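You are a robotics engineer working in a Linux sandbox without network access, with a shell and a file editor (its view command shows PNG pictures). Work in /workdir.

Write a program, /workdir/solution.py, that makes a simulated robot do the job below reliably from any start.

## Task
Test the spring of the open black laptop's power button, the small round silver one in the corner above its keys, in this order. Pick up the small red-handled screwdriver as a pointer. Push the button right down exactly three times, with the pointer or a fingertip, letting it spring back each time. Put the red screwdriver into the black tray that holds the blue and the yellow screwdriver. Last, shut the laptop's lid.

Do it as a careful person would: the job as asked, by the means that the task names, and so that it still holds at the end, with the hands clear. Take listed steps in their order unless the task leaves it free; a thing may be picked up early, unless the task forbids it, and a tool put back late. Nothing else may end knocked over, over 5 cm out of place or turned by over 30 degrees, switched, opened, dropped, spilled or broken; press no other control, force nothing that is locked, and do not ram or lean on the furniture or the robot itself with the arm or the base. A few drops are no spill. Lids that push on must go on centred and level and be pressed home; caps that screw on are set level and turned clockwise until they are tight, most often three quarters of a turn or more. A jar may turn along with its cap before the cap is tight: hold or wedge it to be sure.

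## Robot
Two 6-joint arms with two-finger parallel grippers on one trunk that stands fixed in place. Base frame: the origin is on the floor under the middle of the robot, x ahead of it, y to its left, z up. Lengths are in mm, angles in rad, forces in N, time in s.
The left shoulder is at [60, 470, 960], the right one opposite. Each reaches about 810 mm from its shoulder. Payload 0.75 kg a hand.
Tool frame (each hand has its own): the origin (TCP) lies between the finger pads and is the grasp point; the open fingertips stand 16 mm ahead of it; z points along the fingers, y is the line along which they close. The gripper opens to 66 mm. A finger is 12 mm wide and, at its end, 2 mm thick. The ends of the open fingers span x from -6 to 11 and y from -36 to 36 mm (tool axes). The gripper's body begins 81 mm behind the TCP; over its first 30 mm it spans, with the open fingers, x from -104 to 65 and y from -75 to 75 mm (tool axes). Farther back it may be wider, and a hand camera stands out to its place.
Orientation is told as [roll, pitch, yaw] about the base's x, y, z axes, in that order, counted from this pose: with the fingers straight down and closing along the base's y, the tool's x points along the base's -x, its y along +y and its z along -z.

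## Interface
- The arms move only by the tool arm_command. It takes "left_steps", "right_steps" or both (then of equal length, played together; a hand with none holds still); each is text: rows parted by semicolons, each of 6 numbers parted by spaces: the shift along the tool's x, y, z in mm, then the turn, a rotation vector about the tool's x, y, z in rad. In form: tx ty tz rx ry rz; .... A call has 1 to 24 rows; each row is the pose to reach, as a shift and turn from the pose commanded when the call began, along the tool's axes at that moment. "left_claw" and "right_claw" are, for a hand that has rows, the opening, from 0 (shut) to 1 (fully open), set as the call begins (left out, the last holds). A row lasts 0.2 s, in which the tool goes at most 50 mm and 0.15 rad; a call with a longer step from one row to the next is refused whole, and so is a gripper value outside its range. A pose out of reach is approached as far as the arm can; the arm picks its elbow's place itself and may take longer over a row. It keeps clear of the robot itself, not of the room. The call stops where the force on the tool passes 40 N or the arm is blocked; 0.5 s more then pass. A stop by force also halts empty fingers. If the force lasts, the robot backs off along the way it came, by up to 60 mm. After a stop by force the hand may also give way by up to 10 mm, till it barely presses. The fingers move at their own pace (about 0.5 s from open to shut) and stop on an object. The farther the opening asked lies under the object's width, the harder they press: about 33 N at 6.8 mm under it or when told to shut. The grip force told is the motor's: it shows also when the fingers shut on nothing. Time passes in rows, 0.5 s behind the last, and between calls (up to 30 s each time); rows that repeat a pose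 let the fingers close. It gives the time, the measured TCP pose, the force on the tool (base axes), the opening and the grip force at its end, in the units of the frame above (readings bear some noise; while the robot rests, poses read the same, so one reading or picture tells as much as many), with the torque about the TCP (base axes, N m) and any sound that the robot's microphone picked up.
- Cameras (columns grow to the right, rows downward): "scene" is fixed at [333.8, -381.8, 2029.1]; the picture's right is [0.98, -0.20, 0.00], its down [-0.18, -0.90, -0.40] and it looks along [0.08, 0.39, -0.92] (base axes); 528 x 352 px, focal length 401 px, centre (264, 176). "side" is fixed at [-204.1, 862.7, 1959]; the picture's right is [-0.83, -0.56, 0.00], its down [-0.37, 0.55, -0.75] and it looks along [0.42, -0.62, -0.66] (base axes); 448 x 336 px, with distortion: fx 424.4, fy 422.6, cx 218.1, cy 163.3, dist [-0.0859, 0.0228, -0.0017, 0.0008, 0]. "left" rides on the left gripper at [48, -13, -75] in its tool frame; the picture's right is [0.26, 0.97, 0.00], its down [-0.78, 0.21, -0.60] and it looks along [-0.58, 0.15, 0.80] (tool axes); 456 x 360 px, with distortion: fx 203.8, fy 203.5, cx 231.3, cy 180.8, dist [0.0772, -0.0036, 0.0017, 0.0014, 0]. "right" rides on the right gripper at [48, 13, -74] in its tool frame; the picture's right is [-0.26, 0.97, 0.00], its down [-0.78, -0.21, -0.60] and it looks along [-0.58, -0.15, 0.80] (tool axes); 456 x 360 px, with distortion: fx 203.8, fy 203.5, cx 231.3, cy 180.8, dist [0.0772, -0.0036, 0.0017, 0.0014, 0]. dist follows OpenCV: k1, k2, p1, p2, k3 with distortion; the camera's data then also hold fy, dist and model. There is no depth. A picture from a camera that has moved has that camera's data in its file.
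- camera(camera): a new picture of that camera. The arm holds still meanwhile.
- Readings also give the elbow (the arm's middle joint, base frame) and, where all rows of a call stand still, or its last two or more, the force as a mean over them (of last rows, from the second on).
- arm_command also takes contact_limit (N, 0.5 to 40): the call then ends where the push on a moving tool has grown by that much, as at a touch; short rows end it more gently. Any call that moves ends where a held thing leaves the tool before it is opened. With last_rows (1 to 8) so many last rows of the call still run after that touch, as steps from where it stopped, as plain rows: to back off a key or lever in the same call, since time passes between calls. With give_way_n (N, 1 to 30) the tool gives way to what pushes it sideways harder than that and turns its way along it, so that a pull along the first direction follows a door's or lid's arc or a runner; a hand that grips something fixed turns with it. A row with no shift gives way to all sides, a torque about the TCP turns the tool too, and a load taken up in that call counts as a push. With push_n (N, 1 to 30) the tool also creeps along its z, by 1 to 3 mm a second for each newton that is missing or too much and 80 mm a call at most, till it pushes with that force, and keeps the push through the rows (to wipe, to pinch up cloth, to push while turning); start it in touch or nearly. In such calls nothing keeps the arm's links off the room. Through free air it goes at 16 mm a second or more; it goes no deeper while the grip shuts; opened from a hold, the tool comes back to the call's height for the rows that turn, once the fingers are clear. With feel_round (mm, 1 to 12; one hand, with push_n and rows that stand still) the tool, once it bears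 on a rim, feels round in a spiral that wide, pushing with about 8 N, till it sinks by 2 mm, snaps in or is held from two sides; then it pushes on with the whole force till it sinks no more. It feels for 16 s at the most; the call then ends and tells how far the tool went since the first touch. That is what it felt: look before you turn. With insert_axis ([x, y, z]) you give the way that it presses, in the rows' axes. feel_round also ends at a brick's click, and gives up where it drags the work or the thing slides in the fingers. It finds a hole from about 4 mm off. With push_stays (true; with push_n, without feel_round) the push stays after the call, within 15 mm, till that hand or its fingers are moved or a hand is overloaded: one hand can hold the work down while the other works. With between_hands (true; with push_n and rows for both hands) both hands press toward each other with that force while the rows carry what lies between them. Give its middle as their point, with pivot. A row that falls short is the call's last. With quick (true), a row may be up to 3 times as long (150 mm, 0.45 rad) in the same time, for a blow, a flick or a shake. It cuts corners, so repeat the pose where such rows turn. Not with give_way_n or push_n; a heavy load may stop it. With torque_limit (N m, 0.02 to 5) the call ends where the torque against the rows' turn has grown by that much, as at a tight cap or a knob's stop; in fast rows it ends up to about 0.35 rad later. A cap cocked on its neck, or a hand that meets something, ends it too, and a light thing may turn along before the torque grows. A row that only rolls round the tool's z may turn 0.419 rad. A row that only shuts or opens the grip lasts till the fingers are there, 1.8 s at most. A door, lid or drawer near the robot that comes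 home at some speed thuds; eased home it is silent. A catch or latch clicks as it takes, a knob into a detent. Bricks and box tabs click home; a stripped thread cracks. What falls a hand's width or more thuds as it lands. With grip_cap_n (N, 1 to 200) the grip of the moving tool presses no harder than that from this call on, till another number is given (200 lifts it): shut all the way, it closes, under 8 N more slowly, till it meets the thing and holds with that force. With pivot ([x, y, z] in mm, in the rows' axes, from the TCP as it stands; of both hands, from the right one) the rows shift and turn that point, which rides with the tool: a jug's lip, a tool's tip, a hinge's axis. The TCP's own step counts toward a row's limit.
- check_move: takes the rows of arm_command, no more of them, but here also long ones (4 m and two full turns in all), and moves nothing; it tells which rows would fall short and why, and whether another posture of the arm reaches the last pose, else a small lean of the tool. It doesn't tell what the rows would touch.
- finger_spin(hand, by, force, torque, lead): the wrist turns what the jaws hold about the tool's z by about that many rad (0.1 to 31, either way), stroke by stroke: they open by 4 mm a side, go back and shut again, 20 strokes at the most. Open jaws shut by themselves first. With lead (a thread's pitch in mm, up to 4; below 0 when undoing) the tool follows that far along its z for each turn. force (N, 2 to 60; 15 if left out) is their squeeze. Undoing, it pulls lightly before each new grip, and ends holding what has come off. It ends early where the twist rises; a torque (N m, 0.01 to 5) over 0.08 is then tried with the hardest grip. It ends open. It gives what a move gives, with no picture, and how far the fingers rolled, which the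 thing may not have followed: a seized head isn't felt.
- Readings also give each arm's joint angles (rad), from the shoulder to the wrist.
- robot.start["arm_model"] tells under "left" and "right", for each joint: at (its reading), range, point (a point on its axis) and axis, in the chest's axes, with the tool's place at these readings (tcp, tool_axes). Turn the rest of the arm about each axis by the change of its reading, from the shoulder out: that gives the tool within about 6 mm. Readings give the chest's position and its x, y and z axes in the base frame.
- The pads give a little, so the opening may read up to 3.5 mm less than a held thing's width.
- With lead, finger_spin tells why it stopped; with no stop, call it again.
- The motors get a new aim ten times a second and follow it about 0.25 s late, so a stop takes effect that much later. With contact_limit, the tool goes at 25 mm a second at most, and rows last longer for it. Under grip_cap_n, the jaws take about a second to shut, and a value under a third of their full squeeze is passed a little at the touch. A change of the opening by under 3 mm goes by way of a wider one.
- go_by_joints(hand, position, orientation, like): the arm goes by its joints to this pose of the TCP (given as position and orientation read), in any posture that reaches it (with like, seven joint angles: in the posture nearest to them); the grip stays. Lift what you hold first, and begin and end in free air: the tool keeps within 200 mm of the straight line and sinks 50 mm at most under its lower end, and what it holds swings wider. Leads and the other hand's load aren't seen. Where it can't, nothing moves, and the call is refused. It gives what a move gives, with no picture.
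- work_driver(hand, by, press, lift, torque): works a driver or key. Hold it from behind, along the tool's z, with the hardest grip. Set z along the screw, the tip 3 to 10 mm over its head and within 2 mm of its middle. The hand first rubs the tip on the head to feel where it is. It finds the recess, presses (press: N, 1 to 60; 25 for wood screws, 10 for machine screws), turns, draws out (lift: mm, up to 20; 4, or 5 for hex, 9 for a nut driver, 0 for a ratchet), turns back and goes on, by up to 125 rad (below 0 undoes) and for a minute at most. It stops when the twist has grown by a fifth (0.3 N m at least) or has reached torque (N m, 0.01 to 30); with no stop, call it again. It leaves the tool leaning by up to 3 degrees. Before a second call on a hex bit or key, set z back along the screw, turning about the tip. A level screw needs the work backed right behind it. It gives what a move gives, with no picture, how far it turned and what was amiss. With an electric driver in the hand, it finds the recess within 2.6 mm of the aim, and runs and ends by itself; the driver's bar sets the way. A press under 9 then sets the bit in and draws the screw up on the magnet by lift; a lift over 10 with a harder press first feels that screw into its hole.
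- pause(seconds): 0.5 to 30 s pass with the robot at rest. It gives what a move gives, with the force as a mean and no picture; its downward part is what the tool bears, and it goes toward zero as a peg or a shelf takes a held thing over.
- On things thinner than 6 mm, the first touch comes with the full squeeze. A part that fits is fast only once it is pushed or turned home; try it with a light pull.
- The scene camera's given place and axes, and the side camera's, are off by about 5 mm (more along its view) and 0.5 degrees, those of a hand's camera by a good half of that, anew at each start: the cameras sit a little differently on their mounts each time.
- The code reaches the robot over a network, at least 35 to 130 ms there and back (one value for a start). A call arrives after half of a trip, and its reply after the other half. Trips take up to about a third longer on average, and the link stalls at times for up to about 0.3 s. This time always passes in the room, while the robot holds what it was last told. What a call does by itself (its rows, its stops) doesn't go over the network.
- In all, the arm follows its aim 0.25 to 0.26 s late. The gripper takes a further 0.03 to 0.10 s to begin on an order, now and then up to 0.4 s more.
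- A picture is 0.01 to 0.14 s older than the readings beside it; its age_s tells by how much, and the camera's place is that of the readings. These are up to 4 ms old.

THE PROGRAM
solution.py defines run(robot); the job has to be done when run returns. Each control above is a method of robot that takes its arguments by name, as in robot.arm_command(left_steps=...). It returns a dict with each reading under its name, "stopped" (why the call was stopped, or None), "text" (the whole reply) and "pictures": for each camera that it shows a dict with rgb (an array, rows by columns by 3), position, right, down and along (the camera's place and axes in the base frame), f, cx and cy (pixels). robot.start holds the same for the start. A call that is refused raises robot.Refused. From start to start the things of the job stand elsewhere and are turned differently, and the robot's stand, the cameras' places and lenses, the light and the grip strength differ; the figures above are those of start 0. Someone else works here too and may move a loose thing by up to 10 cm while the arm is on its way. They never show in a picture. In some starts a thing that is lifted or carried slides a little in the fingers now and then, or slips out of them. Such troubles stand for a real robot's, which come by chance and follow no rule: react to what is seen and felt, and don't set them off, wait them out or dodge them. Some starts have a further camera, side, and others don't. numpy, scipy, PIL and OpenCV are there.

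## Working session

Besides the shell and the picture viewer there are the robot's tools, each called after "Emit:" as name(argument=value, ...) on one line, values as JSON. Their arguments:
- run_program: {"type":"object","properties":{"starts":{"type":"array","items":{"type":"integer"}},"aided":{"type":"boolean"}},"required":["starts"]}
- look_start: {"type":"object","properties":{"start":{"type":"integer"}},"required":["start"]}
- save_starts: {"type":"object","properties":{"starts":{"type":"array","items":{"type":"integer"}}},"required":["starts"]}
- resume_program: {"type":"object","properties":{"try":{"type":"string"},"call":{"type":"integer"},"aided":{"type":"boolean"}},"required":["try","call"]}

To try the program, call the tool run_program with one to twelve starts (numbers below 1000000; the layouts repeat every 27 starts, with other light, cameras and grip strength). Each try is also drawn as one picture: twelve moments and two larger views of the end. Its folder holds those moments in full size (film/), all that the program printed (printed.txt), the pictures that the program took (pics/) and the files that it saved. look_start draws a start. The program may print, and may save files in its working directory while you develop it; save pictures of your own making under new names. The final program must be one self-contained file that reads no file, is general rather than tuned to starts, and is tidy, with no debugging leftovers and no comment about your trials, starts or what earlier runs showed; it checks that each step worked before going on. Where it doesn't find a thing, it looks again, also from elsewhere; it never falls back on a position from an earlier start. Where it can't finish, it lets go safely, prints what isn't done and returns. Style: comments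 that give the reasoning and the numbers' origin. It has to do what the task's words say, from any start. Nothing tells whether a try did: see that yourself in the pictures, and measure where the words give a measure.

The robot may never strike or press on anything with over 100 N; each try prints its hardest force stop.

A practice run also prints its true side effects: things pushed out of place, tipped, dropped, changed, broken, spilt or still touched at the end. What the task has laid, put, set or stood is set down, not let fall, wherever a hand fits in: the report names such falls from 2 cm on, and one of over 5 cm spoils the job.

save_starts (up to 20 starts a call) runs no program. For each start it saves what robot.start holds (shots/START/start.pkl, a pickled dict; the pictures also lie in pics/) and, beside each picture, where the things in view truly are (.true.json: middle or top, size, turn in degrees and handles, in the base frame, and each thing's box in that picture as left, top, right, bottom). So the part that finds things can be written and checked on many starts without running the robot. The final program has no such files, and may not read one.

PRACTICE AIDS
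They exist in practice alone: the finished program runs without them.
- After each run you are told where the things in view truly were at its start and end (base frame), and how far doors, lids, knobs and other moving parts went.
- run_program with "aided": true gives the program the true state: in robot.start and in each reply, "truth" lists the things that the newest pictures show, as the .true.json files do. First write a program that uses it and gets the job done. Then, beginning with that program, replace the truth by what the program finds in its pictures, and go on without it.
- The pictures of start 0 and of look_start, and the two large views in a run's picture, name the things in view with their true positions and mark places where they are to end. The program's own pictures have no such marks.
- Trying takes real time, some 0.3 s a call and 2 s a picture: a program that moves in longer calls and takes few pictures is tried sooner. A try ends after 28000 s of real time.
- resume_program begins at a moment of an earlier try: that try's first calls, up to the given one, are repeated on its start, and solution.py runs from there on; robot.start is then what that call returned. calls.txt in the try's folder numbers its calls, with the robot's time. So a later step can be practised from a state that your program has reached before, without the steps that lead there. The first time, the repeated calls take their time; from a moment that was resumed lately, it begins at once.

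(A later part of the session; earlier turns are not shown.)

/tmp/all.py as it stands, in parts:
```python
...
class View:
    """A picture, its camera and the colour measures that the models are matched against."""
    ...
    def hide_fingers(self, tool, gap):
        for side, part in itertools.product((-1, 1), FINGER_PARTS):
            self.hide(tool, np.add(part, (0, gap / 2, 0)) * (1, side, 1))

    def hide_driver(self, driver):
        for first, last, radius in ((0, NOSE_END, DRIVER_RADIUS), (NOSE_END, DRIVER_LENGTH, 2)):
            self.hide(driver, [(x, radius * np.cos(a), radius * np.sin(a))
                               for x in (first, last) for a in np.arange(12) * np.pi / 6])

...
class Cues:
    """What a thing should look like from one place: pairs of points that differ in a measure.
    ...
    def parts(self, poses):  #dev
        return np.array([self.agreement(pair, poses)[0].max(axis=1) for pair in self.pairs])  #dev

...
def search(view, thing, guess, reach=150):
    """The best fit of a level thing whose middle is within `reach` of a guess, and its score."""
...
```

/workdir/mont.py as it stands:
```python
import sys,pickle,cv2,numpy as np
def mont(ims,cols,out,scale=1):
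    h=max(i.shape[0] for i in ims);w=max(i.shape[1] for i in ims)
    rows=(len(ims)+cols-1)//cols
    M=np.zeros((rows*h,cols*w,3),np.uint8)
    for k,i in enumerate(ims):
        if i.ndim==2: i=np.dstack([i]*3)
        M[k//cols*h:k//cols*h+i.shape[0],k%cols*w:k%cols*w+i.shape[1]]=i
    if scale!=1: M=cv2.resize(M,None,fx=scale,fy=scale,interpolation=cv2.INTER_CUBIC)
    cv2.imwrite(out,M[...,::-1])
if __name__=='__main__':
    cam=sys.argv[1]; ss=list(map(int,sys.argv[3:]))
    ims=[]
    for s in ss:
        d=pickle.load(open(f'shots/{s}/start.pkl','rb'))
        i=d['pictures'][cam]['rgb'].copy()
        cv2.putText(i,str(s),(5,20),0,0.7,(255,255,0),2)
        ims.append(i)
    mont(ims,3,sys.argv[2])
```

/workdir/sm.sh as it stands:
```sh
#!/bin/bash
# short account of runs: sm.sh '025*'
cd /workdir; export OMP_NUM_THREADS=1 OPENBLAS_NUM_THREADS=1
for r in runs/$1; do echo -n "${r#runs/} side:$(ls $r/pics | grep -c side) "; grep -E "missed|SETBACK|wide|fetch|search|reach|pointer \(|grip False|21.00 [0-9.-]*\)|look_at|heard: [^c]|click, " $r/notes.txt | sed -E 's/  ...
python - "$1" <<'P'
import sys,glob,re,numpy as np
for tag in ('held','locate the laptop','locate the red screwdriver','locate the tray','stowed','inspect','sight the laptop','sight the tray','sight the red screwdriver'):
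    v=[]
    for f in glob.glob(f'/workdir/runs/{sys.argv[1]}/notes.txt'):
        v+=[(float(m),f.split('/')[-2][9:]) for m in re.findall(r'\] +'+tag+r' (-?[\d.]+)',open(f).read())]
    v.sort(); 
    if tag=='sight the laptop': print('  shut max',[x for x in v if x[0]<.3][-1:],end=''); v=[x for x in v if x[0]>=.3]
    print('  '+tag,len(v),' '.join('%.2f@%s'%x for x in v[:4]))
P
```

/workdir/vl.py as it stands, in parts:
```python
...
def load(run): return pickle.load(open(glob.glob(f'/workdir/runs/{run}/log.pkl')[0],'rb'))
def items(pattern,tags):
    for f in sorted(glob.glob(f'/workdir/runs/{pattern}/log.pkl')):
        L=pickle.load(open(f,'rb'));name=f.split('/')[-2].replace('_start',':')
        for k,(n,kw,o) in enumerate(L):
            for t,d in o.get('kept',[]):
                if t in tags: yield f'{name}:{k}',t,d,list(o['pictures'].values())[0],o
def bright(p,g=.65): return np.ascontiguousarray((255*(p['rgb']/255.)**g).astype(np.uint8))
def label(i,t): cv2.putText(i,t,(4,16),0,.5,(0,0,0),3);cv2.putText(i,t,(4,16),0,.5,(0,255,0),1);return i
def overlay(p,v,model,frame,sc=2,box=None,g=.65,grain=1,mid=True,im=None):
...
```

```bash
cd /workdir; export OMP_NUM_THREADS=1 OPENBLAS_NUM_THREADS=1; ./sm.sh '029*' | cut -c1-600; python tr.py '029*' | cut -c1-500; grep -v stroke runs/029_start222/notes.txt | cut -c1-190 | sed -n '1,100p'
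```

```text
029_start211 side:2 [14] search 0.16 [ 487.4 -548.5 883.7]; [39] pointer (61 25 -30 7.84)
029_start212 side:2 [24] pointer (61 25 -30 10.15)
029_start217 side:2 [14] search 0.57 [ 426.4 -445.7 890. ]; [37] pointer (61 31 -50 9.70)
029_start219 side:2 [27] SETBACK slipped out of the fingers False [ 555.2 -361.6 1025.6]; [32] grip False (20 0 18 0 30.00 25.58); [34] grip False (20 0 18 0 30.00 26.33); [38] grip False (20 0 18 0 30.00 25.80); [42] grip False (20 0 18 0 30.00 25.45); [46] grip False (20 0 18 0 30.00 26.06); [52] grip False (20 0 18 0 30.00 23.22); [55] grip False (20 0 18 0 30.00 24.87); [59] grip False (20 0 18 0 30.00 25.68); [63] grip False (20 0 18 0 30.00 25.67); [67] grip False (20 0 18 0 30.00 25.66); [70] look_at [ 663.1 -344.9 888.7] 330 75 0; [73] grip False (20 0 18 0 30.00 23.22); [76] grip Fals
029_start220 side:2 [6] grip False (20 -18 0 20 30.00 16.26); [8] grip False (20 -18 9 0 30.00 25.43); [10] wide fit 0.07 0.17; [10] grip False (20 -18 9 0 30.00 25.31); [12] wide fit 0.14 0.34; [12] search 0.31 [ 711.8 -269.8 879.3]; [16] grip False (20 -27 18 0 30.00 4.76); [18] grip False (20 -18 27 0 30.00 18.18); [20] grip False (20 -18 27 0 30.00 17.70); [22] grip False (20 -18 27 0 30.00 18.01); [24] grip False (45 -27 27 0 30.00 21.57); [26] grip False (20 -18 27 0 30.00 17.85); [28] grip False (20 -18 27 0 30.00 17.81); [35] SETBACK slipped out of the fingers False [ 711.6 -285. 908.2
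029_start222 side:2 [47] wide fit 0.27 0.29; [45] pointer (64 28 -50 9.09)
029_start223 side:2 [25] SETBACK slipped out of the fingers False [ 490.6 -382.8 1051. ]; [34] wide fit 0.33 0.35; [45] SETBACK slipped out of the fingers False [ 576.9 -360.3 913.8]; [51] look_at [ 570. -370.8 883.3] 330 75 0; [118] look_at [ 435. -246.7 873.1] 330 75 0; [79] pointer (61 25 -25 9.86)
029_start66 side:2 [77] !! None ['heard: thud']; [27] pointer (61 28 -25 10.15)
  held 90 0.46@212 0.46@220 0.46@220 0.48@217
  locate the laptop 48 0.27@222 0.28@222 0.28@222 0.29@222
  locate the red screwdriver 115 0.13@211 0.34@220 0.38@217 0.41@217
  locate the tray 40 0.17@220 0.22@220 0.27@217 0.29@222
  stowed 6 0.48@223 0.61@220 0.62@211 0.65@217
  inspect 14 0.56@223 0.57@217 0.57@66 0.58@217
  shut max [(0.1, '212')]  sight the laptop 38 0.33@212 0.34@212 0.36@223 0.37@212
  sight the tray 10 0.30@220 0.50@212 0.55@220 0.61@211
  sight the red screwdriver 42 0.32@223 0.35@219 0.35@220 0.35@223
029_start211 14:RED [-73 -10   0]; 71:RED [-82 225   4]; 77:RED [0 3 0]; 77:tray [0 4 0]; 77:screwd [0 4 0]; 77:RED [-12  38   0]; 79:RED [ 12 -38   0]; 79:RED [-12  38   0]; 82:RED [ 12 -38   0]; 96:lid [-102   -8 -105]; 96:RED [-12  38   0]
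029_start212 62:RED [-58 189   4]; 71:RED [0 2 0]; 71:RED [ -1 -43   0]; 71:tray [ 0 -2  0]; 71:screwd [-1 -4  0]; 73:RED [ 1 43  0]; 73:RED [ -1 -43   0]; 76:RED [ 1 43  0]; 97:lid [-102   -8 -105]; 97:RED [ -1 -43   0]
029_start217 67:screwd [ 0 -7  9]; 67:screwd [  3   9 -10]; 75:screwd [-2  0  1]; 75:RED [  3 190   4]; 106:lid [-145  -24  -13]; 132:lid [-4 -2 -3]; 158:lid [-3 -3 -4]
029_start219 30:RED [2 8 0]
029_start220 12:RED [62 39  0]; 57:RED [12 14  0]; 83:RED [-168  -50    0]; 136:screwd [ 0 -6 13]; 136:screwd [  1   7 -12]; 139:screwd [ 0 -2 -1]; 150:screwd [ 1 -3 13]; 150:screwd [  0   4 -13]; 157:screwd [-1 -8  0]; 157:RED [-75 177   4]; 176:lid [-101   -8 -105]
029_start222 
029_start223 28:RED [-25   0   0]; 51:RED [-7  8  0]; 114:screwd [  0 -10   8]; 114:screwd [ 1 10 -9]; 122:screwd [ -1 -14   1]; 122:RED [-111  165    4]; 148:lid [-102   -9 -105]
029_start66 58:RED [-166   86    3]; 85:lid [-101   -9 -105]
[1] sight the laptop 0.60 2.00 fixed [471.6  47.1 905. ] 4.71
[2] sight the tray 0.66 1.37 fixed [ 473.8 -126.4  880. ] -2.38
[3] sight the red screwdriver 0.72 1.39 fixed [ 559.2 -215.9  886.3] -136.58
[3] look_at [ 473.8 -126.4  880. ] 330 75 0
[3] travel right 2 -81.49 [ 373.9 -185.6 1095.6]
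[5] inspect 0.61 [ 463.5 -145.   890.7]
[5] lanes [np.float64(-45.0), np.float64(-33.0)]
[6] sight the red screwdriver 0.72 1.59 fixed [ 559.3 -216.2  886.3] -136.91
[6]    grip True (35.00 0 -6 12 30.00 6.12)
[6] travel right 2 -30.57 [ 533.7 -251.1  996.2]
[9] homing 100 t=32 at [ 532.5 -249.4  995.9] err [-1.2  1.7 -0.3] ang 0.5 qerr [ 1  2 -4  8  4  1] bias [-2  2  0 -1 -3 -2] F [-18.3, -6.0, -3.9] gap 66.0
[10]    locate the red screwdriver 0.68 [ 567.6 -224.7  892. ] [  -0.4   -1.1 -137.6]
[10]    locate the tray 0.29 [ 465.3 -129.8  883.8] [ 2.8 -1.5 -3.5]
[10]    grip True (35.00 0 0 0 30.00 19.22)
[10]    off 15.90
[11] homing 30 t=35 at [ 541.3 -249.5  925.7] err [-0.5 -1.2 -6.5] ang 0.4 qerr [  0   6  10  -2 -10   1] bias [-2 -1 -4  0  0 -3] F [-1.2, -1.6, -2.3] gap 30.0
[12]    locate the red screwdriver 0.65 [ 569.9 -228.5  895.8] [   1.1   -0.  -138.4]
[12]    grip True (35.00 0 0 0 30.00 22.89)
[12]    off 5.27
[13] homing 12 t=36 at [ 543.  -251.9  916. ] err [-0.8 -0.1 -0.9] ang 0.3 qerr [-2 -4  9  5 -8 -2] bias [-2 -1 -8  0  3 -2] F [3.6, 2.9, 4.9] gap 30.0
[14]    locate the red screwdriver 0.64 [ 570.6 -229.   897.3] [   1.4    0.4 -138.4]
[14]    grip True (35.00 0 0 0 30.00 23.60)
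[14]    off 1.73
[20] down t=45 at [ 543.3 -253.2  897.3] err [-1.2 -1.  -8.8] ang 1.4 qerr [  0  22 -10  -3  11  -3] bias [-2  0 -8 -1  1 -2] F [6.9, 2.2, 12.9] gap 30.0
[22] shut t=48 at [ 542.4 -252.3  897.1] err [-2.1 -0.1 -9. ] ang 1.5 qerr [ 2 21 -6 -2 11 -3] bias [-2  0 -8 -1  1 -2] F [18.9, 6.8, 6.1] gap 12.0
[24]    held 0.61 [36.1  1.5 -0.5] [0.2 2.2] [61. 61.]
[25] sight the laptop 0.60 2.20 fixed [471.6  47.2 905. ] 4.69
[25] pointer (64 28 -50 9.51)
[25] travel right 4 9.33 [417.5 -25.5 994.8]
[30] homing 110 t=75 at [417.  -24.7 994.5] err [-0.5  0.8 -0.3] ang 0.8 qerr [  2   1  -4 -13  -2  -2] bias [-2  0 -6  4  2 -1] F [1.3, 0.7, 5.8] gap 12.0
[31]    held 0.57 [36.9  1.7 -3.1] [-0.3  6.4] [57. 58. 58.]
[31]    locate the laptop 0.28 [468.8  44.7 907.8] [1.6 1.7 2.7]
[35] sight the laptop 0.60 2.20 fixed [471.5  47.2 905. ] 4.69
[35] pointer (64 28 -50 9.03)
[35] travel right 2 -11.80 [417.7 -22.9 994.2]
[36] homing 110 t=86 at [419.6 -24.6 993.9] err [ 1.9 -1.7 -0.3] ang 0.3 qerr [-4  0 -1 -1 -2 -1] bias [ -1   3 -10  -4   4  12] F [-8.3, -10.5, 1.2] gap 12.0
[37]    held 0.58 [37.   1.5 -3.3] [-0.4  6.4] [58. 58. 58.]
[37]    locate the laptop 0.28 [468.7  45.1 908. ] [1.5 1.7 2.7]
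[40] sight the laptop 0.60 2.20 fixed [471.5  47.  905. ] 4.69
[40] pointer (64 28 -50 9.02)
[40] travel right 2 -11.80 [417.5 -23.  994.1]
[41] homing 110 t=95 at [419.2 -22.6 993.8] err [ 1.7  0.4 -0.3] ang 0.3 qerr [ -1   6  -9 -19  -1  19] bias [ 0  2 -7  7  3  2] F [-9.0, -11.4, 1.0] gap 12.0
[42]    held 0.59 [37.2  1.6 -3.4] [-0.4  6.5] [59. 59. 59.]
[42]    locate the laptop 0.27 [468.9  45.9 907.3] [1.6 1.4 2.8]
[45] sight the laptop 0.60 2.20 fixed [471.5  47.1 905. ] 4.70
[45] pointer (64 28 -50 9.09)
[45] travel right 2 -11.96 [417.5 -22.6 994.2]
[46] homing 110 t=105 at [418.2 -24.5 992. ] err [ 0.7 -1.9 -2.2] ang 0.3 qerr [ -1   2   5  13  -6 -13] bias [-1  4 -9  1  6  9] F [-8.0, -9.7, 1.9] gap 12.0
[47]    held 0.58 [37.7  1.6 -3.5] [-0.4  6.7] [58. 58. 58.]
[47]    wide fit 0.27 0.29
[47]    locate the laptop 0.29 [467.5  53.8 902.9] [2.5 1.3 1.7]
[51]    laying (180 0 0 26.69)
[51] travel right 3 -10.99 [ 484.6 -307.1  952.3]
[57] down t=129 at [ 484.1 -308.2  897.6] err [-0.5 -1.1  0.3] ang 0.6 qerr [ 0  5 -9 -4 16  2] bias [-1  4 -6  3  0  5] F [-4.9, -1.6, 10.3] gap 12.0
[61] travel right 2 -53.30 [ 309.9 -470.  1110.1]
[64] travel left 2 -30.10 [ 309.9  470.  1110.1]
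```

```bash
cd /workdir; export OMP_NUM_THREADS=1 OPENBLAS_NUM_THREADS=1; python - <<'E'
from vl import *
ims=[]
for n,t,d,p,o in items('029_start222',('locate',)):
    k=int(n.split(':')[-1])
    if k not in (14,31): continue
    v=View(p,True); v.hide_fingers(d['tool'],d['gap'])
    if d['held'] is not None: v.hide_driver(d['tool']@d['held'])
    m=corner_model if 'laptop' in d['thing'] else driver_model
    i=overlay(p,v,m,d['found'],2)
    if d['held'] is not None: i=overlay(p,v,held_model,d['tool']@d['held'],2,im=i)
    ims.append(label(i,n)); print(Cues(v,m,d['found'],1).parts(d['found'][None])[:,0])
    ims.append(cv2.resize(bright(p),None,fx=2,fy=2,interpolation=cv2.INTER_CUBIC))
mont(ims,2,'v/z.png')
E
```

```text
[0.61 0.64 0.69 0.69 0.75 0.57]
[ 0.35  0.29  0.42  0.02  0.36 -0.06  0.24]
```

View /workdir/v/z.png

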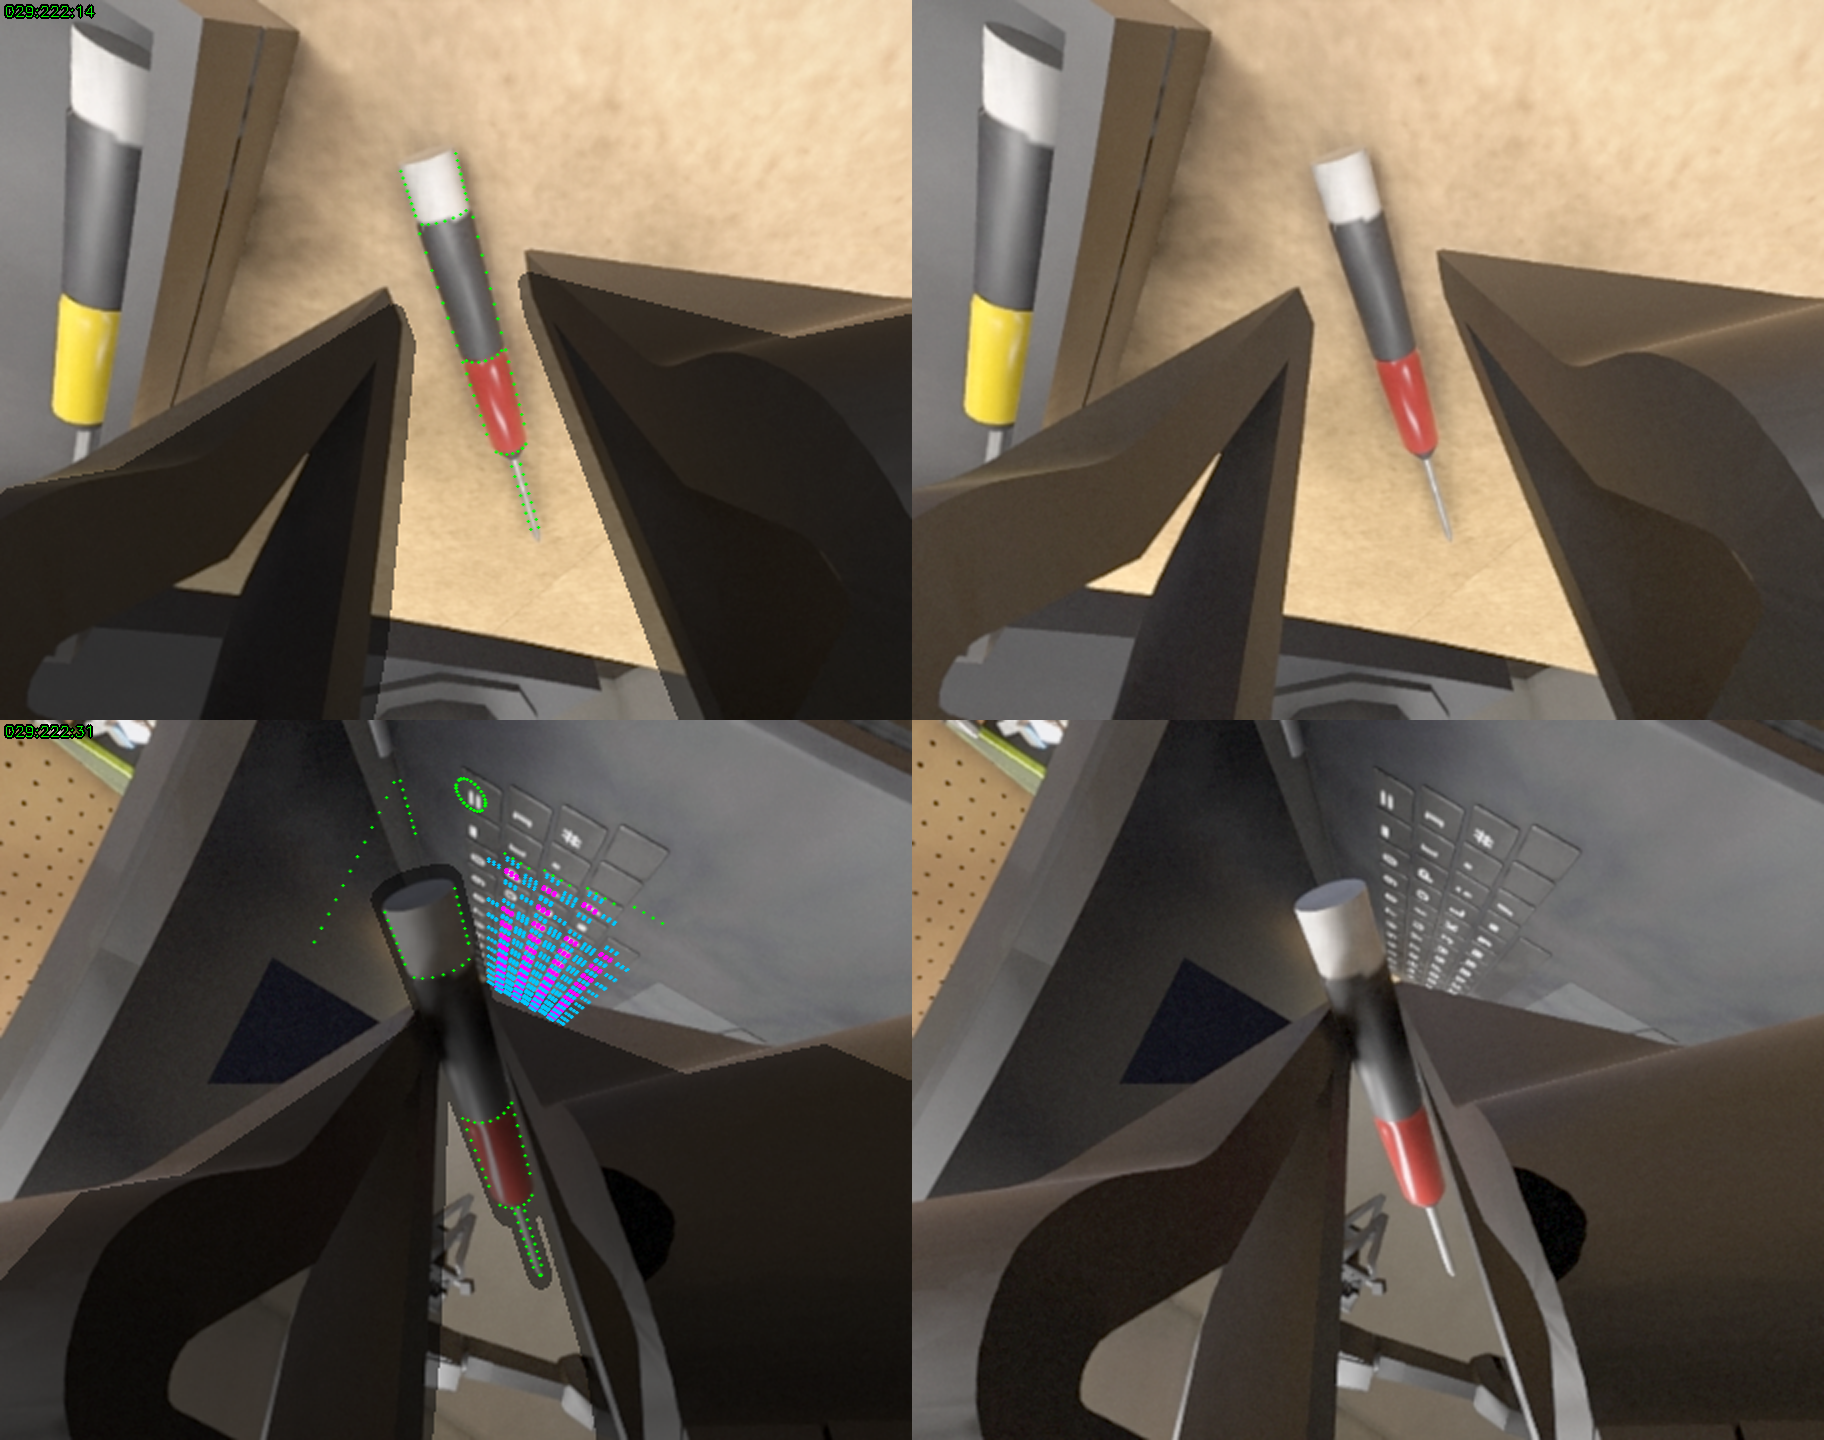

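```bash
cd /workdir; export OMP_NUM_THREADS=1 OPENBLAS_NUM_THREADS=1; grep -v -E "stroke| off " runs/029_start219/notes.txt | cut -c1-175 | sed -n '6,62p'; echo; for f in runs/02[14589]*/notes.txt; do echo -n "${f:5:12} $(grep -m1 '   held' $f | sed -E 's/.*held [0-9.]+ (\[[^]]*\]).*/\1/');  "; done
```

```text
[5] inspect 0.69 [ 486.7 -252.1  882.1]
[5] lanes [np.float64(-15.0), np.float64(39.0)]
[6] sight the red screwdriver 0.69 1.53 fixed [ 645.9 -330.7  886.3] -67.38
[6]    grip True (35.00 0 12 0 30.00 24.13)
[6] travel right 3 -71.60 [ 626.7 -373.8  995.1]
[8] homing 100 t=28 at [ 627.9 -374.3  993.3] err [ 1.2 -0.5 -1.8] ang 0.4 qerr [ -3  16 -23   4  14  -3] bias [-2 -6  8  2 -5 -5] F [-28.4, -3.9, -9.4] gap 66.1
[9]    locate the red screwdriver 0.69 [ 647.1 -315.6  887.6] [  0.8   0.3 -67.8]
[9]    grip True (35.00 -5 12 0 30.00 24.94)
[10] homing 100 t=30 at [ 625.3 -351.   994.5] err [-0.3 -1.2 -1.5] ang 0.4 qerr [-5  4 -1  6  1 -4] bias [ 0 -7  8 -1 -5 -3] F [23.4, 5.4, 3.9] gap 66.1
[11]    locate the red screwdriver 0.67 [ 647.4 -314.3  888.9] [ -0.3  -0.9 -68.1]
[11]    grip True (35.00 -5 12 12 30.00 27.42)
[12] homing 30 t=33 at [ 649.4 -349.5  930. ] err [-1.8 -0.9 -0.3] ang 0.2 qerr [-2 -7 15  4 -6 -5] bias [ 1 -4  8 -2 -3 -1] F [-26.6, -6.4, -4.2] gap 30.0
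[13]    locate the red screwdriver 0.62 [ 643.8 -311.2  887.8] [ -0.8  -0.5 -68. ]
[13]    grip True (35.00 -5 12 0 30.00 26.27)
[14] homing 30 t=35 at [ 644.1 -345.1  923.3] err [-3.4 -1.6 -5.8] ang 1.3 qerr [-1  5 10  0  8 -3] bias [ 1 -4  4 -2 -3  0] F [8.0, 1.6, 1.2] gap 30.0
[15]    locate the red screwdriver 0.60 [ 643.2 -310.8  888.4] [ -0.8  -1.  -67.9]
[15]    grip True (35.00 -5 12 0 30.00 27.16)
[16] homing 12 t=37 at [ 649.4 -343.6  911.2] err [-1.6 -0.5 -1.3] ang 0.7 qerr [ 1  5 -3 -2  9  0] bias [ 1 -6  4 -2 -7  0] F [-3.0, -1.9, 2.1] gap 30.0
[17]    locate the red screwdriver 0.59 [ 642.5 -310.1  888.1] [ -0.7  -1.2 -67.9]
[17]    grip True (35.00 -5 12 0 30.00 26.93)
[21] down t=43 at [ 651.3 -341.7  900.5] err [-1.7  0.8 -0.1] ang 0.5 qerr [ 0  1 -4  5  9  0] bias [ 1 -6  4 -2 -6  0] F [-3.8, -2.7, 9.3] gap 30.2
[23] shut t=46 at [ 651.8 -341.1  900.6] err [-1.2  1.4  0. ] ang 0.2 qerr [ 0  1 -2  4  2  3] bias [ 1 -6  4 -2 -6  0] F [19.1, 4.3, 4.9] gap 11.8
[25]    held 0.58 [33.5  0.4 12.3] [0.3 2.2] [58. 58.]
[26] sight the laptop 0.43 1.64 fixed [ 489.  -126.5  905. ] 4.01
[26] pointer (64 31 -35 8.62)
[26] travel right 4 5.08 [ 439.1 -207.6 1007.9]
[27]    !! stopped in row 9 (right hand): the held thing left the tool; the commanded pose is now the measured one []
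[27] SETBACK the red screwdriver has slipped out of the fingers False [ 555.2 -361.6 1025.6]
[30] sight the red screwdriver 0.68 1.51 fixed [ 648.6 -322.4  886.3] -68.14
[30]    grip True (35.00 -5 12 0 30.00 24.13)
[30] travel right 2 -59.85 [ 627.4 -356.3  995.2]
[31] homing 100 t=59 at [ 629.9 -357.8  996.2] err [ 2.5 -1.5  1. ] ang 0.2 qerr [ -3  11 -22   0   7  -6] bias [ 1 -6 10 -2  0  2] F [-28.5, -5.5, -8.6] gap 65.8
[32]    locate the red screwdriver 0.69 [ 650.8 -306.3  888.9] [  1.   -0.3 -68.8]
[32]    grip False (20 0 18 0 30.00 25.58)
[33] homing 100 t=62 at [ 625.9 -337.1  995.2] err [0.1 0.4 0. ] ang 0.6 qerr [-1  5 -6  6  3  5] bias [ 1 -8 13 -5 -2  2] F [28.1, 5.2, 5.9] gap 65.8
[34]    locate the red screwdriver 0.69 [ 648.8 -305.9  889.2] [ -0.1  -0.3 -68.7]
[34]    grip False (20 0 18 0 30.00 26.33)
[35] homing 30 t=64 at [ 643.6 -328.4  930.5] err [-0.4  0.8  1.2] ang 0.1 qerr [ 2  0 -5 -1  5  0] bias [ 1 -8 15 -4 -4  2] F [5.1, 0.3, 6.2] gap 30.0
[36]    locate the red screwdriver 0.62 [ 645.5 -302.6  888.6] [ -0.7  -0.3 -68.5]
[36]    grip True (35.00 -5 12 12 30.00 26.90)
[37] homing 30 t=66 at [ 648.5 -337.2  930.8] err [-0.6 -0.3  1. ] ang 0.5 qerr [  0   8 -18  -3  18   1] bias [  1 -11  22  -3 -11   2] F [-29.0, -7.3, -4.7] gap 30.0
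[38]    locate the red screwdriver 0.65 [ 646.7 -302.5  888.4] [ -0.4  -0.5 -68.9]
[38]    grip False (20 0 18 0 30.00 25.80)
[39] homing 30 t=68 at [ 641.5 -326.5  928.3] err [-0.4 -0.6 -0.5] ang 0.7 qerr [ 1 -1  6 -3 -6 11] bias [  1 -11  20  -2  -8  -3] F [28.5, 6.0, 1.5] gap 30.0
[40]    locate the red screwdriver 0.62 [ 645.7 -302.5  888.3] [ -1.   -0.5 -68.7]
[40]    grip True (35.00 -5 12 12 30.00 26.83)
[41] homing 30 t=70 at [ 649.8 -339.9  931.5] err [ 0.7 -3.   1.8] ang 0.2 qerr [-5  3 -9  0  6 -3] bias [  1 -12  23  -2 -11  -2] F [-28.7, -7.4, -4.7] gap 30.0
[42]    locate the red screwdriver 0.65 [ 646.9 -303.1  888.1] [ -0.5  -0.5 -68.9]
[42]    grip False (20 0 18 0 30.00 25.45)
[43] homing 30 t=73 at [ 642.7 -326.2  925.6] err [ 0.7  0.2 -2.9] ang 0.4 qerr [ -2   5   2   6 -10  -2] bias [  2 -14  22  -4  -7  -1] F [28.2, 5.4, 0.7] gap 30.0
[44]    locate the red screwdriver 0.60 [ 645.4 -302.2  888.9] [ -0.8  -0.4 -68.7]
[44]    grip True (35.00 -5 12 12 30.00 27.29)
[45] homing 30 t=75 at [ 648.4 -337.1  931.7] err [-0.5 -0.6  1.5] ang 0.3 qerr [-1  1 -8  0  9  2] bias [  2 -14  25  -4 -10  -2] F [-28.8, -8.1, -3.8] gap 30.0
[46]    locate the red screwdriver 0.63 [ 646.9 -302.7  888.8] [ -0.3  -0.3 -68.9]
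[46]    grip False (20 0 18 0 30.00 26.06)
[49] sight the red screwdriver 0.36 0.70 fixed [ 759.1 -285.3  886.3] 2.70
[49] look_at [ 663.2 -344.7  889.1] 330 75 0

021_start0/n [31.7  1.6 15.1];  021_start12/ [35.5 -0.8 10.4];  021_start2/n [34.1 -2.2 11.8];  021_start7/n [35.7  2.5 11.9];  024_start42/ [36.9  0.6  7. ];  024_start44/ [33.9  1.3  5.1];  024_start45/ [34.5  2.6  8. ];  024_start48/ [34.1 -1.5 10.3];  024_start50/ [35.1 -0.9  9. ];  024_start51/ [35.2 -0.1  8.6];  024_start52/ [33.6 -0.6  9.8];  024_start65/ [32.7  4.   7.6];  024_start67/ [34.2 -4.2 12.8];  024_start69/ [33.1  1.5 10.1];  025_start54/ [34.  -2.6 14.8];  025_start56/ [34.  -1.1 10.9];  025_start57/ [35.2  1.2 12.5];  025_start58/ [34.6 -0.4  8. ];  025_start60/ [36.   0.2 10. ];  025_start62/ [33.9  2.2 14.9];  025_start64/ [33.8 -0.6  9. ];  025_start66/ [32.7 -2.1 13.2];  025_start68/ [34.4  1.5  7.4];  025_start73/ [34.6  0.6 12.7];  025_start74/ [35.4  0.1 15.2];  025_start76/ ;  028_start209 [35.5 -0.6  8.8];  028_start212 [33.9  1.4 12.8];  028_start215 [34.6  0.8  9.8];  028_start226 [35.1  5.3  1.1];  028_start227 [32.3 -1.7  9.9];  028_start76/ [34.5  3.1 13.8];  029_start211 [34.4 -0.7  5. ];  029_start212 [33.1  1.6 12.7];  029_start217 [33.1 -1.2  5.8];  029_start219 [33.5  0.4 12.3];  029_start220 [34.9 -2.9  7.1];  029_start222 [36.1  1.5 -0.5];  029_start223 [36.2 -2.6 17.4];  029_start66/ [33.5 -2.7 14.7];  
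```

```bash
cd /workdir; export OMP_NUM_THREADS=1 OPENBLAS_NUM_THREADS=1; grep -v -E " off " runs/029_start217/notes.txt | cut -c1-195 | awk -F'[][]' '$2>=54' | grep -v -E "laying|stroke" | head -70
```

```text
[54] lifted 3 [-2.  -1.5 11.3]
[56] travel right 4 -15.40 [ 518.4 -247.3  987.4]
[58] homing 100 t=121 at [ 516.4 -246.4  986.3] err [-2.   0.9 -1.1] ang 1.0 qerr [  2  12 -13   3  17   1] bias [-3 -1 -1  5  1 -4] F [-27.6, -13.2, -8.6] gap 12.0
[59]    held 0.56 [34.9  1.4 -2.6] [-0.6  9.5] [56. 59. 59.]
[59]    locate the tray 0.44 [ 493.  -245.3  881.7] [ 0.6 -0.4 -5.4]
[60] homing 55 t=124 at [ 535.3 -240.1  953.3] err [-0.4 -0.1  2.9] ang 0.5 qerr [-3 -1 -6  6  4 -7] bias [-1 -1  1  3  0 -1] F [18.3, 7.3, 4.6] gap 12.0
[61]    held 0.56 [31.8 -0.6  4.2] [0.3 7.4] [52. 56. 57.]
[61]    locate the tray 0.37 [ 487.4 -245.2  881. ] [-1.5 -0.4 -4.6]
[62] homing 20 t=127 at [ 533.5 -240.1  918. ] err [-0.2 -0.3 -1.5] ang 0.3 qerr [ 0  4 -2  0  0 -4] bias [-1 -2  2  3  0  1] F [4.8, 2.5, 4.6] gap 12.0
[63]    held 0.55 [31.4 -0.4  4.1] [0.3 7.7] [55. 56. 56.]
[63]    locate the tray 0.31 [ 488.1 -243.3  882.4] [-1.9 -0.7 -4.9]
[66] down t=134 at [ 534.1 -240.3  909.7] err [-0.6 -1.   8.9] ang 0.4 qerr [ -4 -12  -6   5  15  -2] bias [-2  0  1  5  0  0] F [-0.6, -0.5, 9.3] gap 12.0
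[67]    held 0.52 [31.3 -0.5  4.4] [0.4 7.2] [52. 52. 52.]
[67]    locate the tray 0.27 [ 486.9 -243.6  882. ] [-2.1  0.1 -4.6]
[67] inside [77.2  8.2 19.4] [-76.8   8.1  20.4]
[71] look_at [ 487.  -242.8  882. ] 330 75 0
[71] travel right 2 -2.64 [ 377.2 -280.6 1097.6]
[75] inspect 0.57 [ 478.9 -261.   879.4]
[75] stowed 0.65
[75] inside [73.1 17.3 19.2] [-80.9  12.6  19.6]
[75] travel right 2 -122.24 [ 310.1 -470.  1110. ]
[77] sight the laptop 0.49 1.84 fixed [473.3 -78.9 905. ] 3.24
[77] travel left 2 -21.15 [ 526.9  265.2 1093.8]
[80] sight the laptop 0.44 1.65 fixed [ 476.4 -117.   905. ] 3.53
[80] travel left 2 -46.08 [ 528.2  227.4 1093.8]
[82] sight the laptop 0.49 1.84 fixed [473.3 -78.9 905. ] 3.21
[82] travel left 2 -28.10 [ 527.   265.1 1093.8]
[84] sight the laptop 0.44 1.65 fixed [ 476.5 -117.   905. ] 3.57
[85] behind t=180 at [ 541.2  151.2 1092.6] err [ 7.6 13.6 -1.2] ang 1.6 qerr [26  1 -5 18  5  5] bias [-11   1   0 -16  -3   2] F [-16.4, 15.0, -2.6] gap 0.0
[101] closed True t=226 at [397.  125.3 907.8] err [ -2.7   0.3 -24.5] ang 1.1 qerr [ -4  42  26 -33 -38  45] bias [-11   1   0 -16  -3   2] F [-9.8, 11.3, 15.9] gap 0.0
[103] travel left 2 -21.17 [ 310.1  470.  1110. ]
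[106] sight the laptop 0.07 0.22 fixed [ 653.  -186.4  905. ] 34.91
[106] travel left 2 -43.21 [ 528.   227.4 1093.8]
[109] sight the laptop 0.07 0.25 fixed [ 652.8 -186.3  905. ] 34.98
[110] behind t=250 at [ 533.2  137.2 1090.1] err [-0.4 -0.4 -3.7] ang 0.4 qerr [-2  6  3  3  0  1] bias [ -1   5  -4 -16   0   3] F [-18.4, 7.3, -3.6] gap 0.0
[127] closed True t=298 at [397.2 125.6 907.6] err [ -2.5   0.6 -24.7] ang 1.6 qerr [ -2  43  24 -35 -31  38] bias [ -1   5  -4 -16   0   3] F [-9.7, 9.4, 18.9] gap 0.0
[129] travel left 2 -15.37 [ 310.1  470.  1110. ]
[132] sight the laptop 0.07 0.24 fixed [ 653.2 -186.1  905. ] 34.70
[132] travel left 2 -43.20 [ 528.   227.4 1093.8]
[135] sight the laptop 0.08 0.26 fixed [ 653.4 -186.2  905. ] 34.61
[136] behind t=324 at [ 534.2  137.1 1088.7] err [ 0.6 -0.5 -5.1] ang 0.6 qerr [-2  6  5  5 -7 -1] bias [  0   5  -2 -15   0   4] F [-17.4, 8.2, -3.5] gap 0.0
[153] closed True t=371 at [396.9 127.1 907.8] err [ -2.8   2.1 -24.5] ang 1.7 qerr [  1  43  22 -32 -23  38] bias [  0   5  -2 -15   0   4] F [-5.8, 9.5, 23.5] gap 0.0
[155] travel left 2 -15.50 [ 310.1  470.  1110. ]
[158] sight the laptop 0.07 0.23 fixed [ 653.  -189.8  905. ] 37.38
[160] travel right 2 -57.28 [ 310.1 -470.  1110. ]
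[163] travel left 2 -57.18 [ 310.1  470.  1110. ]
```

View /workdir/runs/029_start217/film.png

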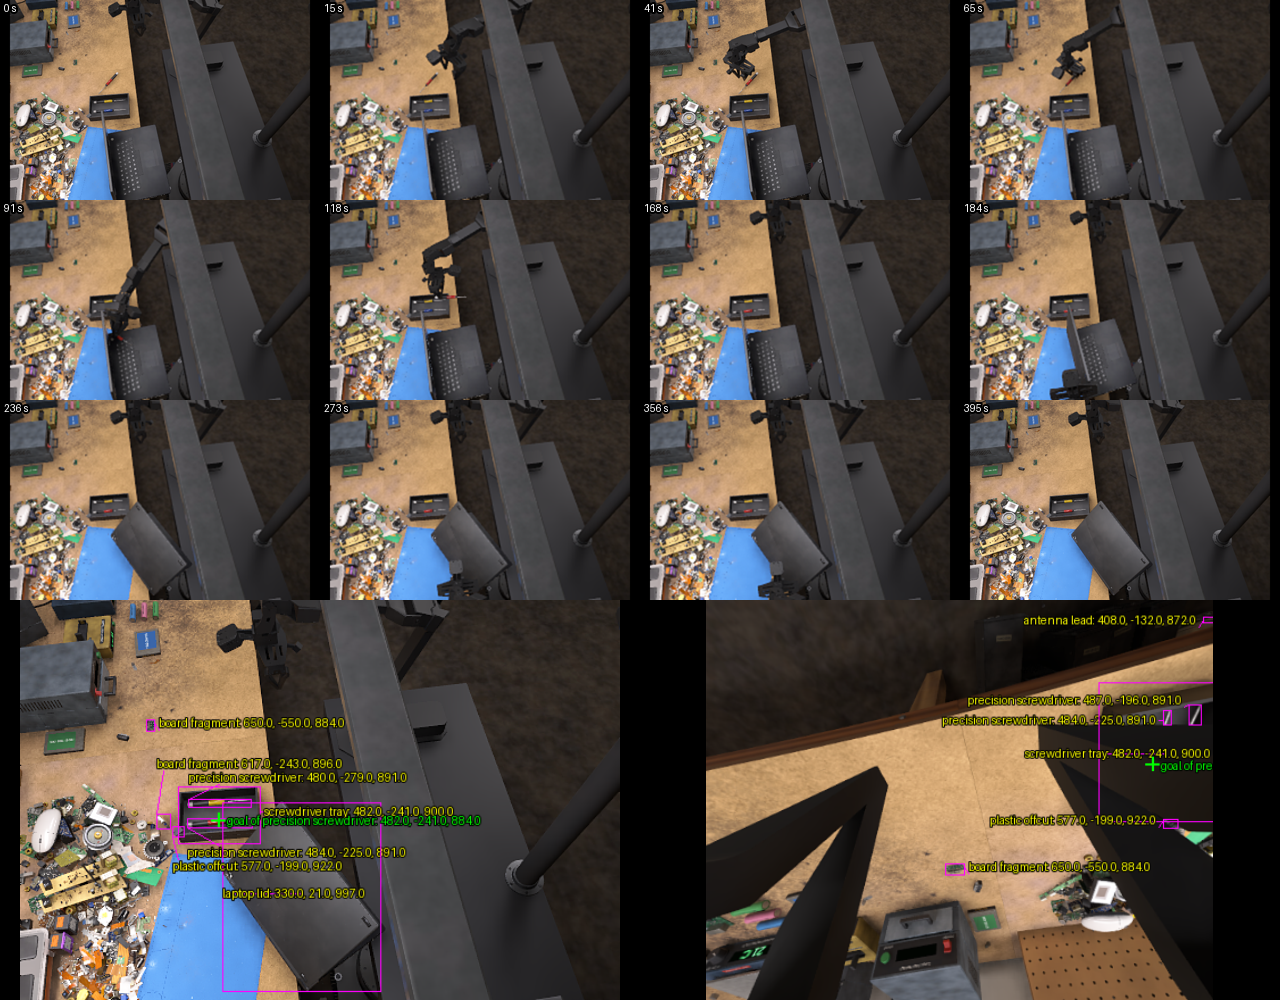

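```bash
cd /workdir; export OMP_NUM_THREADS=1 OPENBLAS_NUM_THREADS=1; ls runs/029_start217/film; python - <<'E'
from vl import *
import re
for run in ('029_start217','029_start223','029_start66','024_start45'):
    L=load(run); k0=int(re.search(r'\[(\d+)\] behind',open(f'runs/{run}/notes.txt').read()).group(1))
    print(run)
    for k in range(k0,k0+9):
        o=L[k][2]
        if 'left_position' in o: print('  ',k,o['clock'],o['left_position'],o['left_force'],o['left_torque'])
E
for f in runs/02[14589]*/notes.txt; do grep "sight the laptop" $f | sed -E 's/.*laptop ([0-9.]+).*\[ *([-0-9.]+) +([-0-9.]+) .*/\1 \3/' | awk -v n=${f:5:12} '$1>.3{s=s" "$2"("$1")"; if(!c++){lo=hi=$2} if($2<lo)lo=$2; if($2>hi)hi=$2} END{if(hi-lo>8)print n,s}'; done
```

```text
00_0s.png
01_15s.png
02_41s.png
03_65s.png
04_91s.png
05_118s.png
06_168s.png
07_184s.png
08_236s.png
09_273s.png
10_356s.png
11_395s.png
029_start217
   85 179.7 [541.2, 151.2, 1092.6] [-16.4, 15.0, -2.6] [-0.2, 0.26, -1.02]
   86 184.3 [471.6, 136.8, 1098.0] [20.6, 0.7, 0.3] [-0.1, 0.12, -0.86]
   87 188.9 [406.0, 131.1, 1087.8] [15.9, 1.8, 2.2] [-0.47, 0.21, -0.76]
   88 193.5 [367.5, 124.5, 1038.2] [1.6, 4.4, 7.5] [-0.12, 0.37, -0.52]
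   89 198.1 [379.0, 122.5, 978.3] [-9.1, 7.7, -0.3] [-0.03, -0.08, 0.08]
   90 202.7 [397.0, 124.1, 953.3] [-9.5, 7.7, 3.5] [0.18, -0.24, 0.11]
   91 207.3 [400.7, 125.0, 940.6] [3.9, 2.3, 8.7] [0.19, 0.24, -0.34]
   92 211.9 [399.3, 124.9, 933.6] [4.8, 2.7, 11.3] [0.13, 0.25, -0.33]
   93 216.4 [398.9, 124.6, 924.7] [4.5, 1.6, 10.4] [0.07, 0.21, -0.26]
029_start223
   132 260.7 [475.4, 219.1, 1094.2] [-13.1, 3.7, -2.3] [0.14, 0.19, -0.43]
   133 265.4 [413.1, 217.1, 1104.5] [18.1, 0.3, 3.0] [0.11, 0.14, -0.31]
   134 269.9 [349.2, 212.8, 1092.4] [14.9, -0.8, 3.0] [-0.08, 0.24, -0.31]
   135 274.5 [313.1, 207.9, 1036.6] [1.7, 1.8, 7.1] [-0.07, 0.28, -0.36]
   136 279.1 [321.7, 206.9, 976.1] [-11.9, 7.7, 0.1] [-0.16, 0.35, -0.27]
   137 283.8 [341.1, 207.1, 948.5] [-9.4, 6.5, 1.5] [-0.03, 0.34, -0.22]
   138 288.3 [343.1, 207.1, 938.4] [0.7, -0.9, 6.7] [0.17, -0.16, 0.06]
   139 292.9 [341.9, 207.1, 929.7] [3.2, 0.7, 7.4] [0.02, 0.3, -0.37]
   140 297.5 [342.1, 206.4, 927.3] [0.3, 5.8, 19.3] [-0.05, 0.44, -0.43]
029_start66
   70 144.2 [496.0, 232.3, 1092.5] [-17.5, 3.9, -3.9] [0.14, 0.16, -0.36]
   71 148.8 [433.1, 227.9, 1103.2] [19.6, 0.1, 2.6] [0.07, 0.15, -0.37]
   72 153.4 [370.0, 222.9, 1089.8] [18.5, -0.7, 2.2] [-0.17, 0.19, -0.36]
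   73 158.0 [334.4, 218.6, 1037.9] [-0.1, 1.4, 6.6] [-0.12, 0.21, -0.2]
   74 162.5 [343.9, 217.5, 976.6] [-10.2, 5.6, 0.1] [-0.17, 0.33, -0.19]
   75 167.1 [361.6, 217.6, 949.6] [-12.1, 5.1, 0.4] [-0.04, -0.15, 0.2]
   76 171.7 [363.6, 217.5, 939.9] [1.1, 1.0, 6.5] [0.07, 0.2, -0.28]
   77 176.2 [362.7, 216.9, 931.6] [0.7, 0.8, 10.0] [0.09, 0.28, -0.29]
   78 180.8 [363.3, 215.6, 931.1] [0.4, 4.8, 21.0] [0.01, 0.39, -0.32]
024_start45
   79 180.0 [500.3, 176.0, 1092.7] [-16.0, 6.5, -4.2] [0.02, 0.15, -0.32]
   80 184.6 [437.3, 173.1, 1101.1] [18.5, -3.9, 2.7] [0.1, 0.14, -0.35]
   81 189.2 [374.3, 170.3, 1088.3] [15.9, -4.1, 1.5] [-0.14, 0.15, -0.35]
   82 193.8 [338.9, 165.5, 1036.6] [1.6, 0.7, 6.7] [-0.08, 0.28, -0.2]
   83 198.3 [347.8, 164.5, 975.7] [-8.5, 7.0, 1.6] [-0.06, 0.25, -0.19]
   84 202.9 [366.2, 165.8, 948.5] [-11.9, 5.8, 0.0] [0.03, -0.08, 0.1]
   85 207.5 [367.5, 165.4, 938.3] [0.8, 0.6, 6.6] [0.1, 0.25, -0.28]
   86 212.1 [366.6, 164.2, 933.0] [3.5, 0.7, 11.4] [0.1, 0.26, -0.28]
   87 216.7 [367.4, 163.2, 932.2] [-3.0, 6.5, 20.1] [0.03, 0.44, -0.36]
024_start44/  -68.2(0.52) -68.3(0.52) -67.3(0.52) -68.2(0.53) -49.3(0.47)
024_start50/  -27.3(0.51) -8.4(0.49) -64.8(0.46) -27.2(0.50) -8.1(0.48)
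024_start51/  -67.(0.52) -67.1(0.53) -104.3(0.42) -66.9(0.50) -48.1(0.43)
024_start69/  -87.9(0.58) -87.9(0.58) -87.8(0.56) -125.3(0.45) -87.9(0.56) -125.4(0.45)
025_start56/  -24.4(0.50) -5.9(0.44) -24.2(0.47) -23.5(0.47)
025_start57/  -77.6(0.53) -77.6(0.53) -77.5(0.51) -96.4(0.45)
025_start68/  78.1(0.47) 41.(0.45) 60.3(0.44) 78.3(0.46)
025_start73/  -117.3(0.45) -98.8(0.43) -115.8(0.44) -98.7(0.42)
028_start212  -22.3(0.38) -22.(0.38) -21.7(0.38) -37.6(0.35) -24.1(0.36) -21.6(0.38) -24.7(0.35) -21.6(0.38) -21.6(0.38) 16.2(0.33) -21.6(0.37) 15.5(0.34)
028_start227  -46.5(0.49) -64.9(0.54) -65.5(0.51) -46.6(0.47)
028_start76/  -71.9(0.52) -53.5(0.46) -71.9(0.51) -53.5(0.44)
029_start212  -22.3(0.38) -21.5(0.38) -21.6(0.37) 16.2(0.34) -21.6(0.37) 16.2(0.33)
029_start217  -98.1(0.47) -79.2(0.52) -78.9(0.49) -117.(0.44) -78.9(0.49) -117.(0.44)
029_start219  -89.1(0.54) -126.5(0.43)
029_start223  -74.4(0.43) -74.5(0.43) -36.5(0.37) -74.3(0.43) -36.5(0.37) -74.4(0.43) -36.2(0.36)
```

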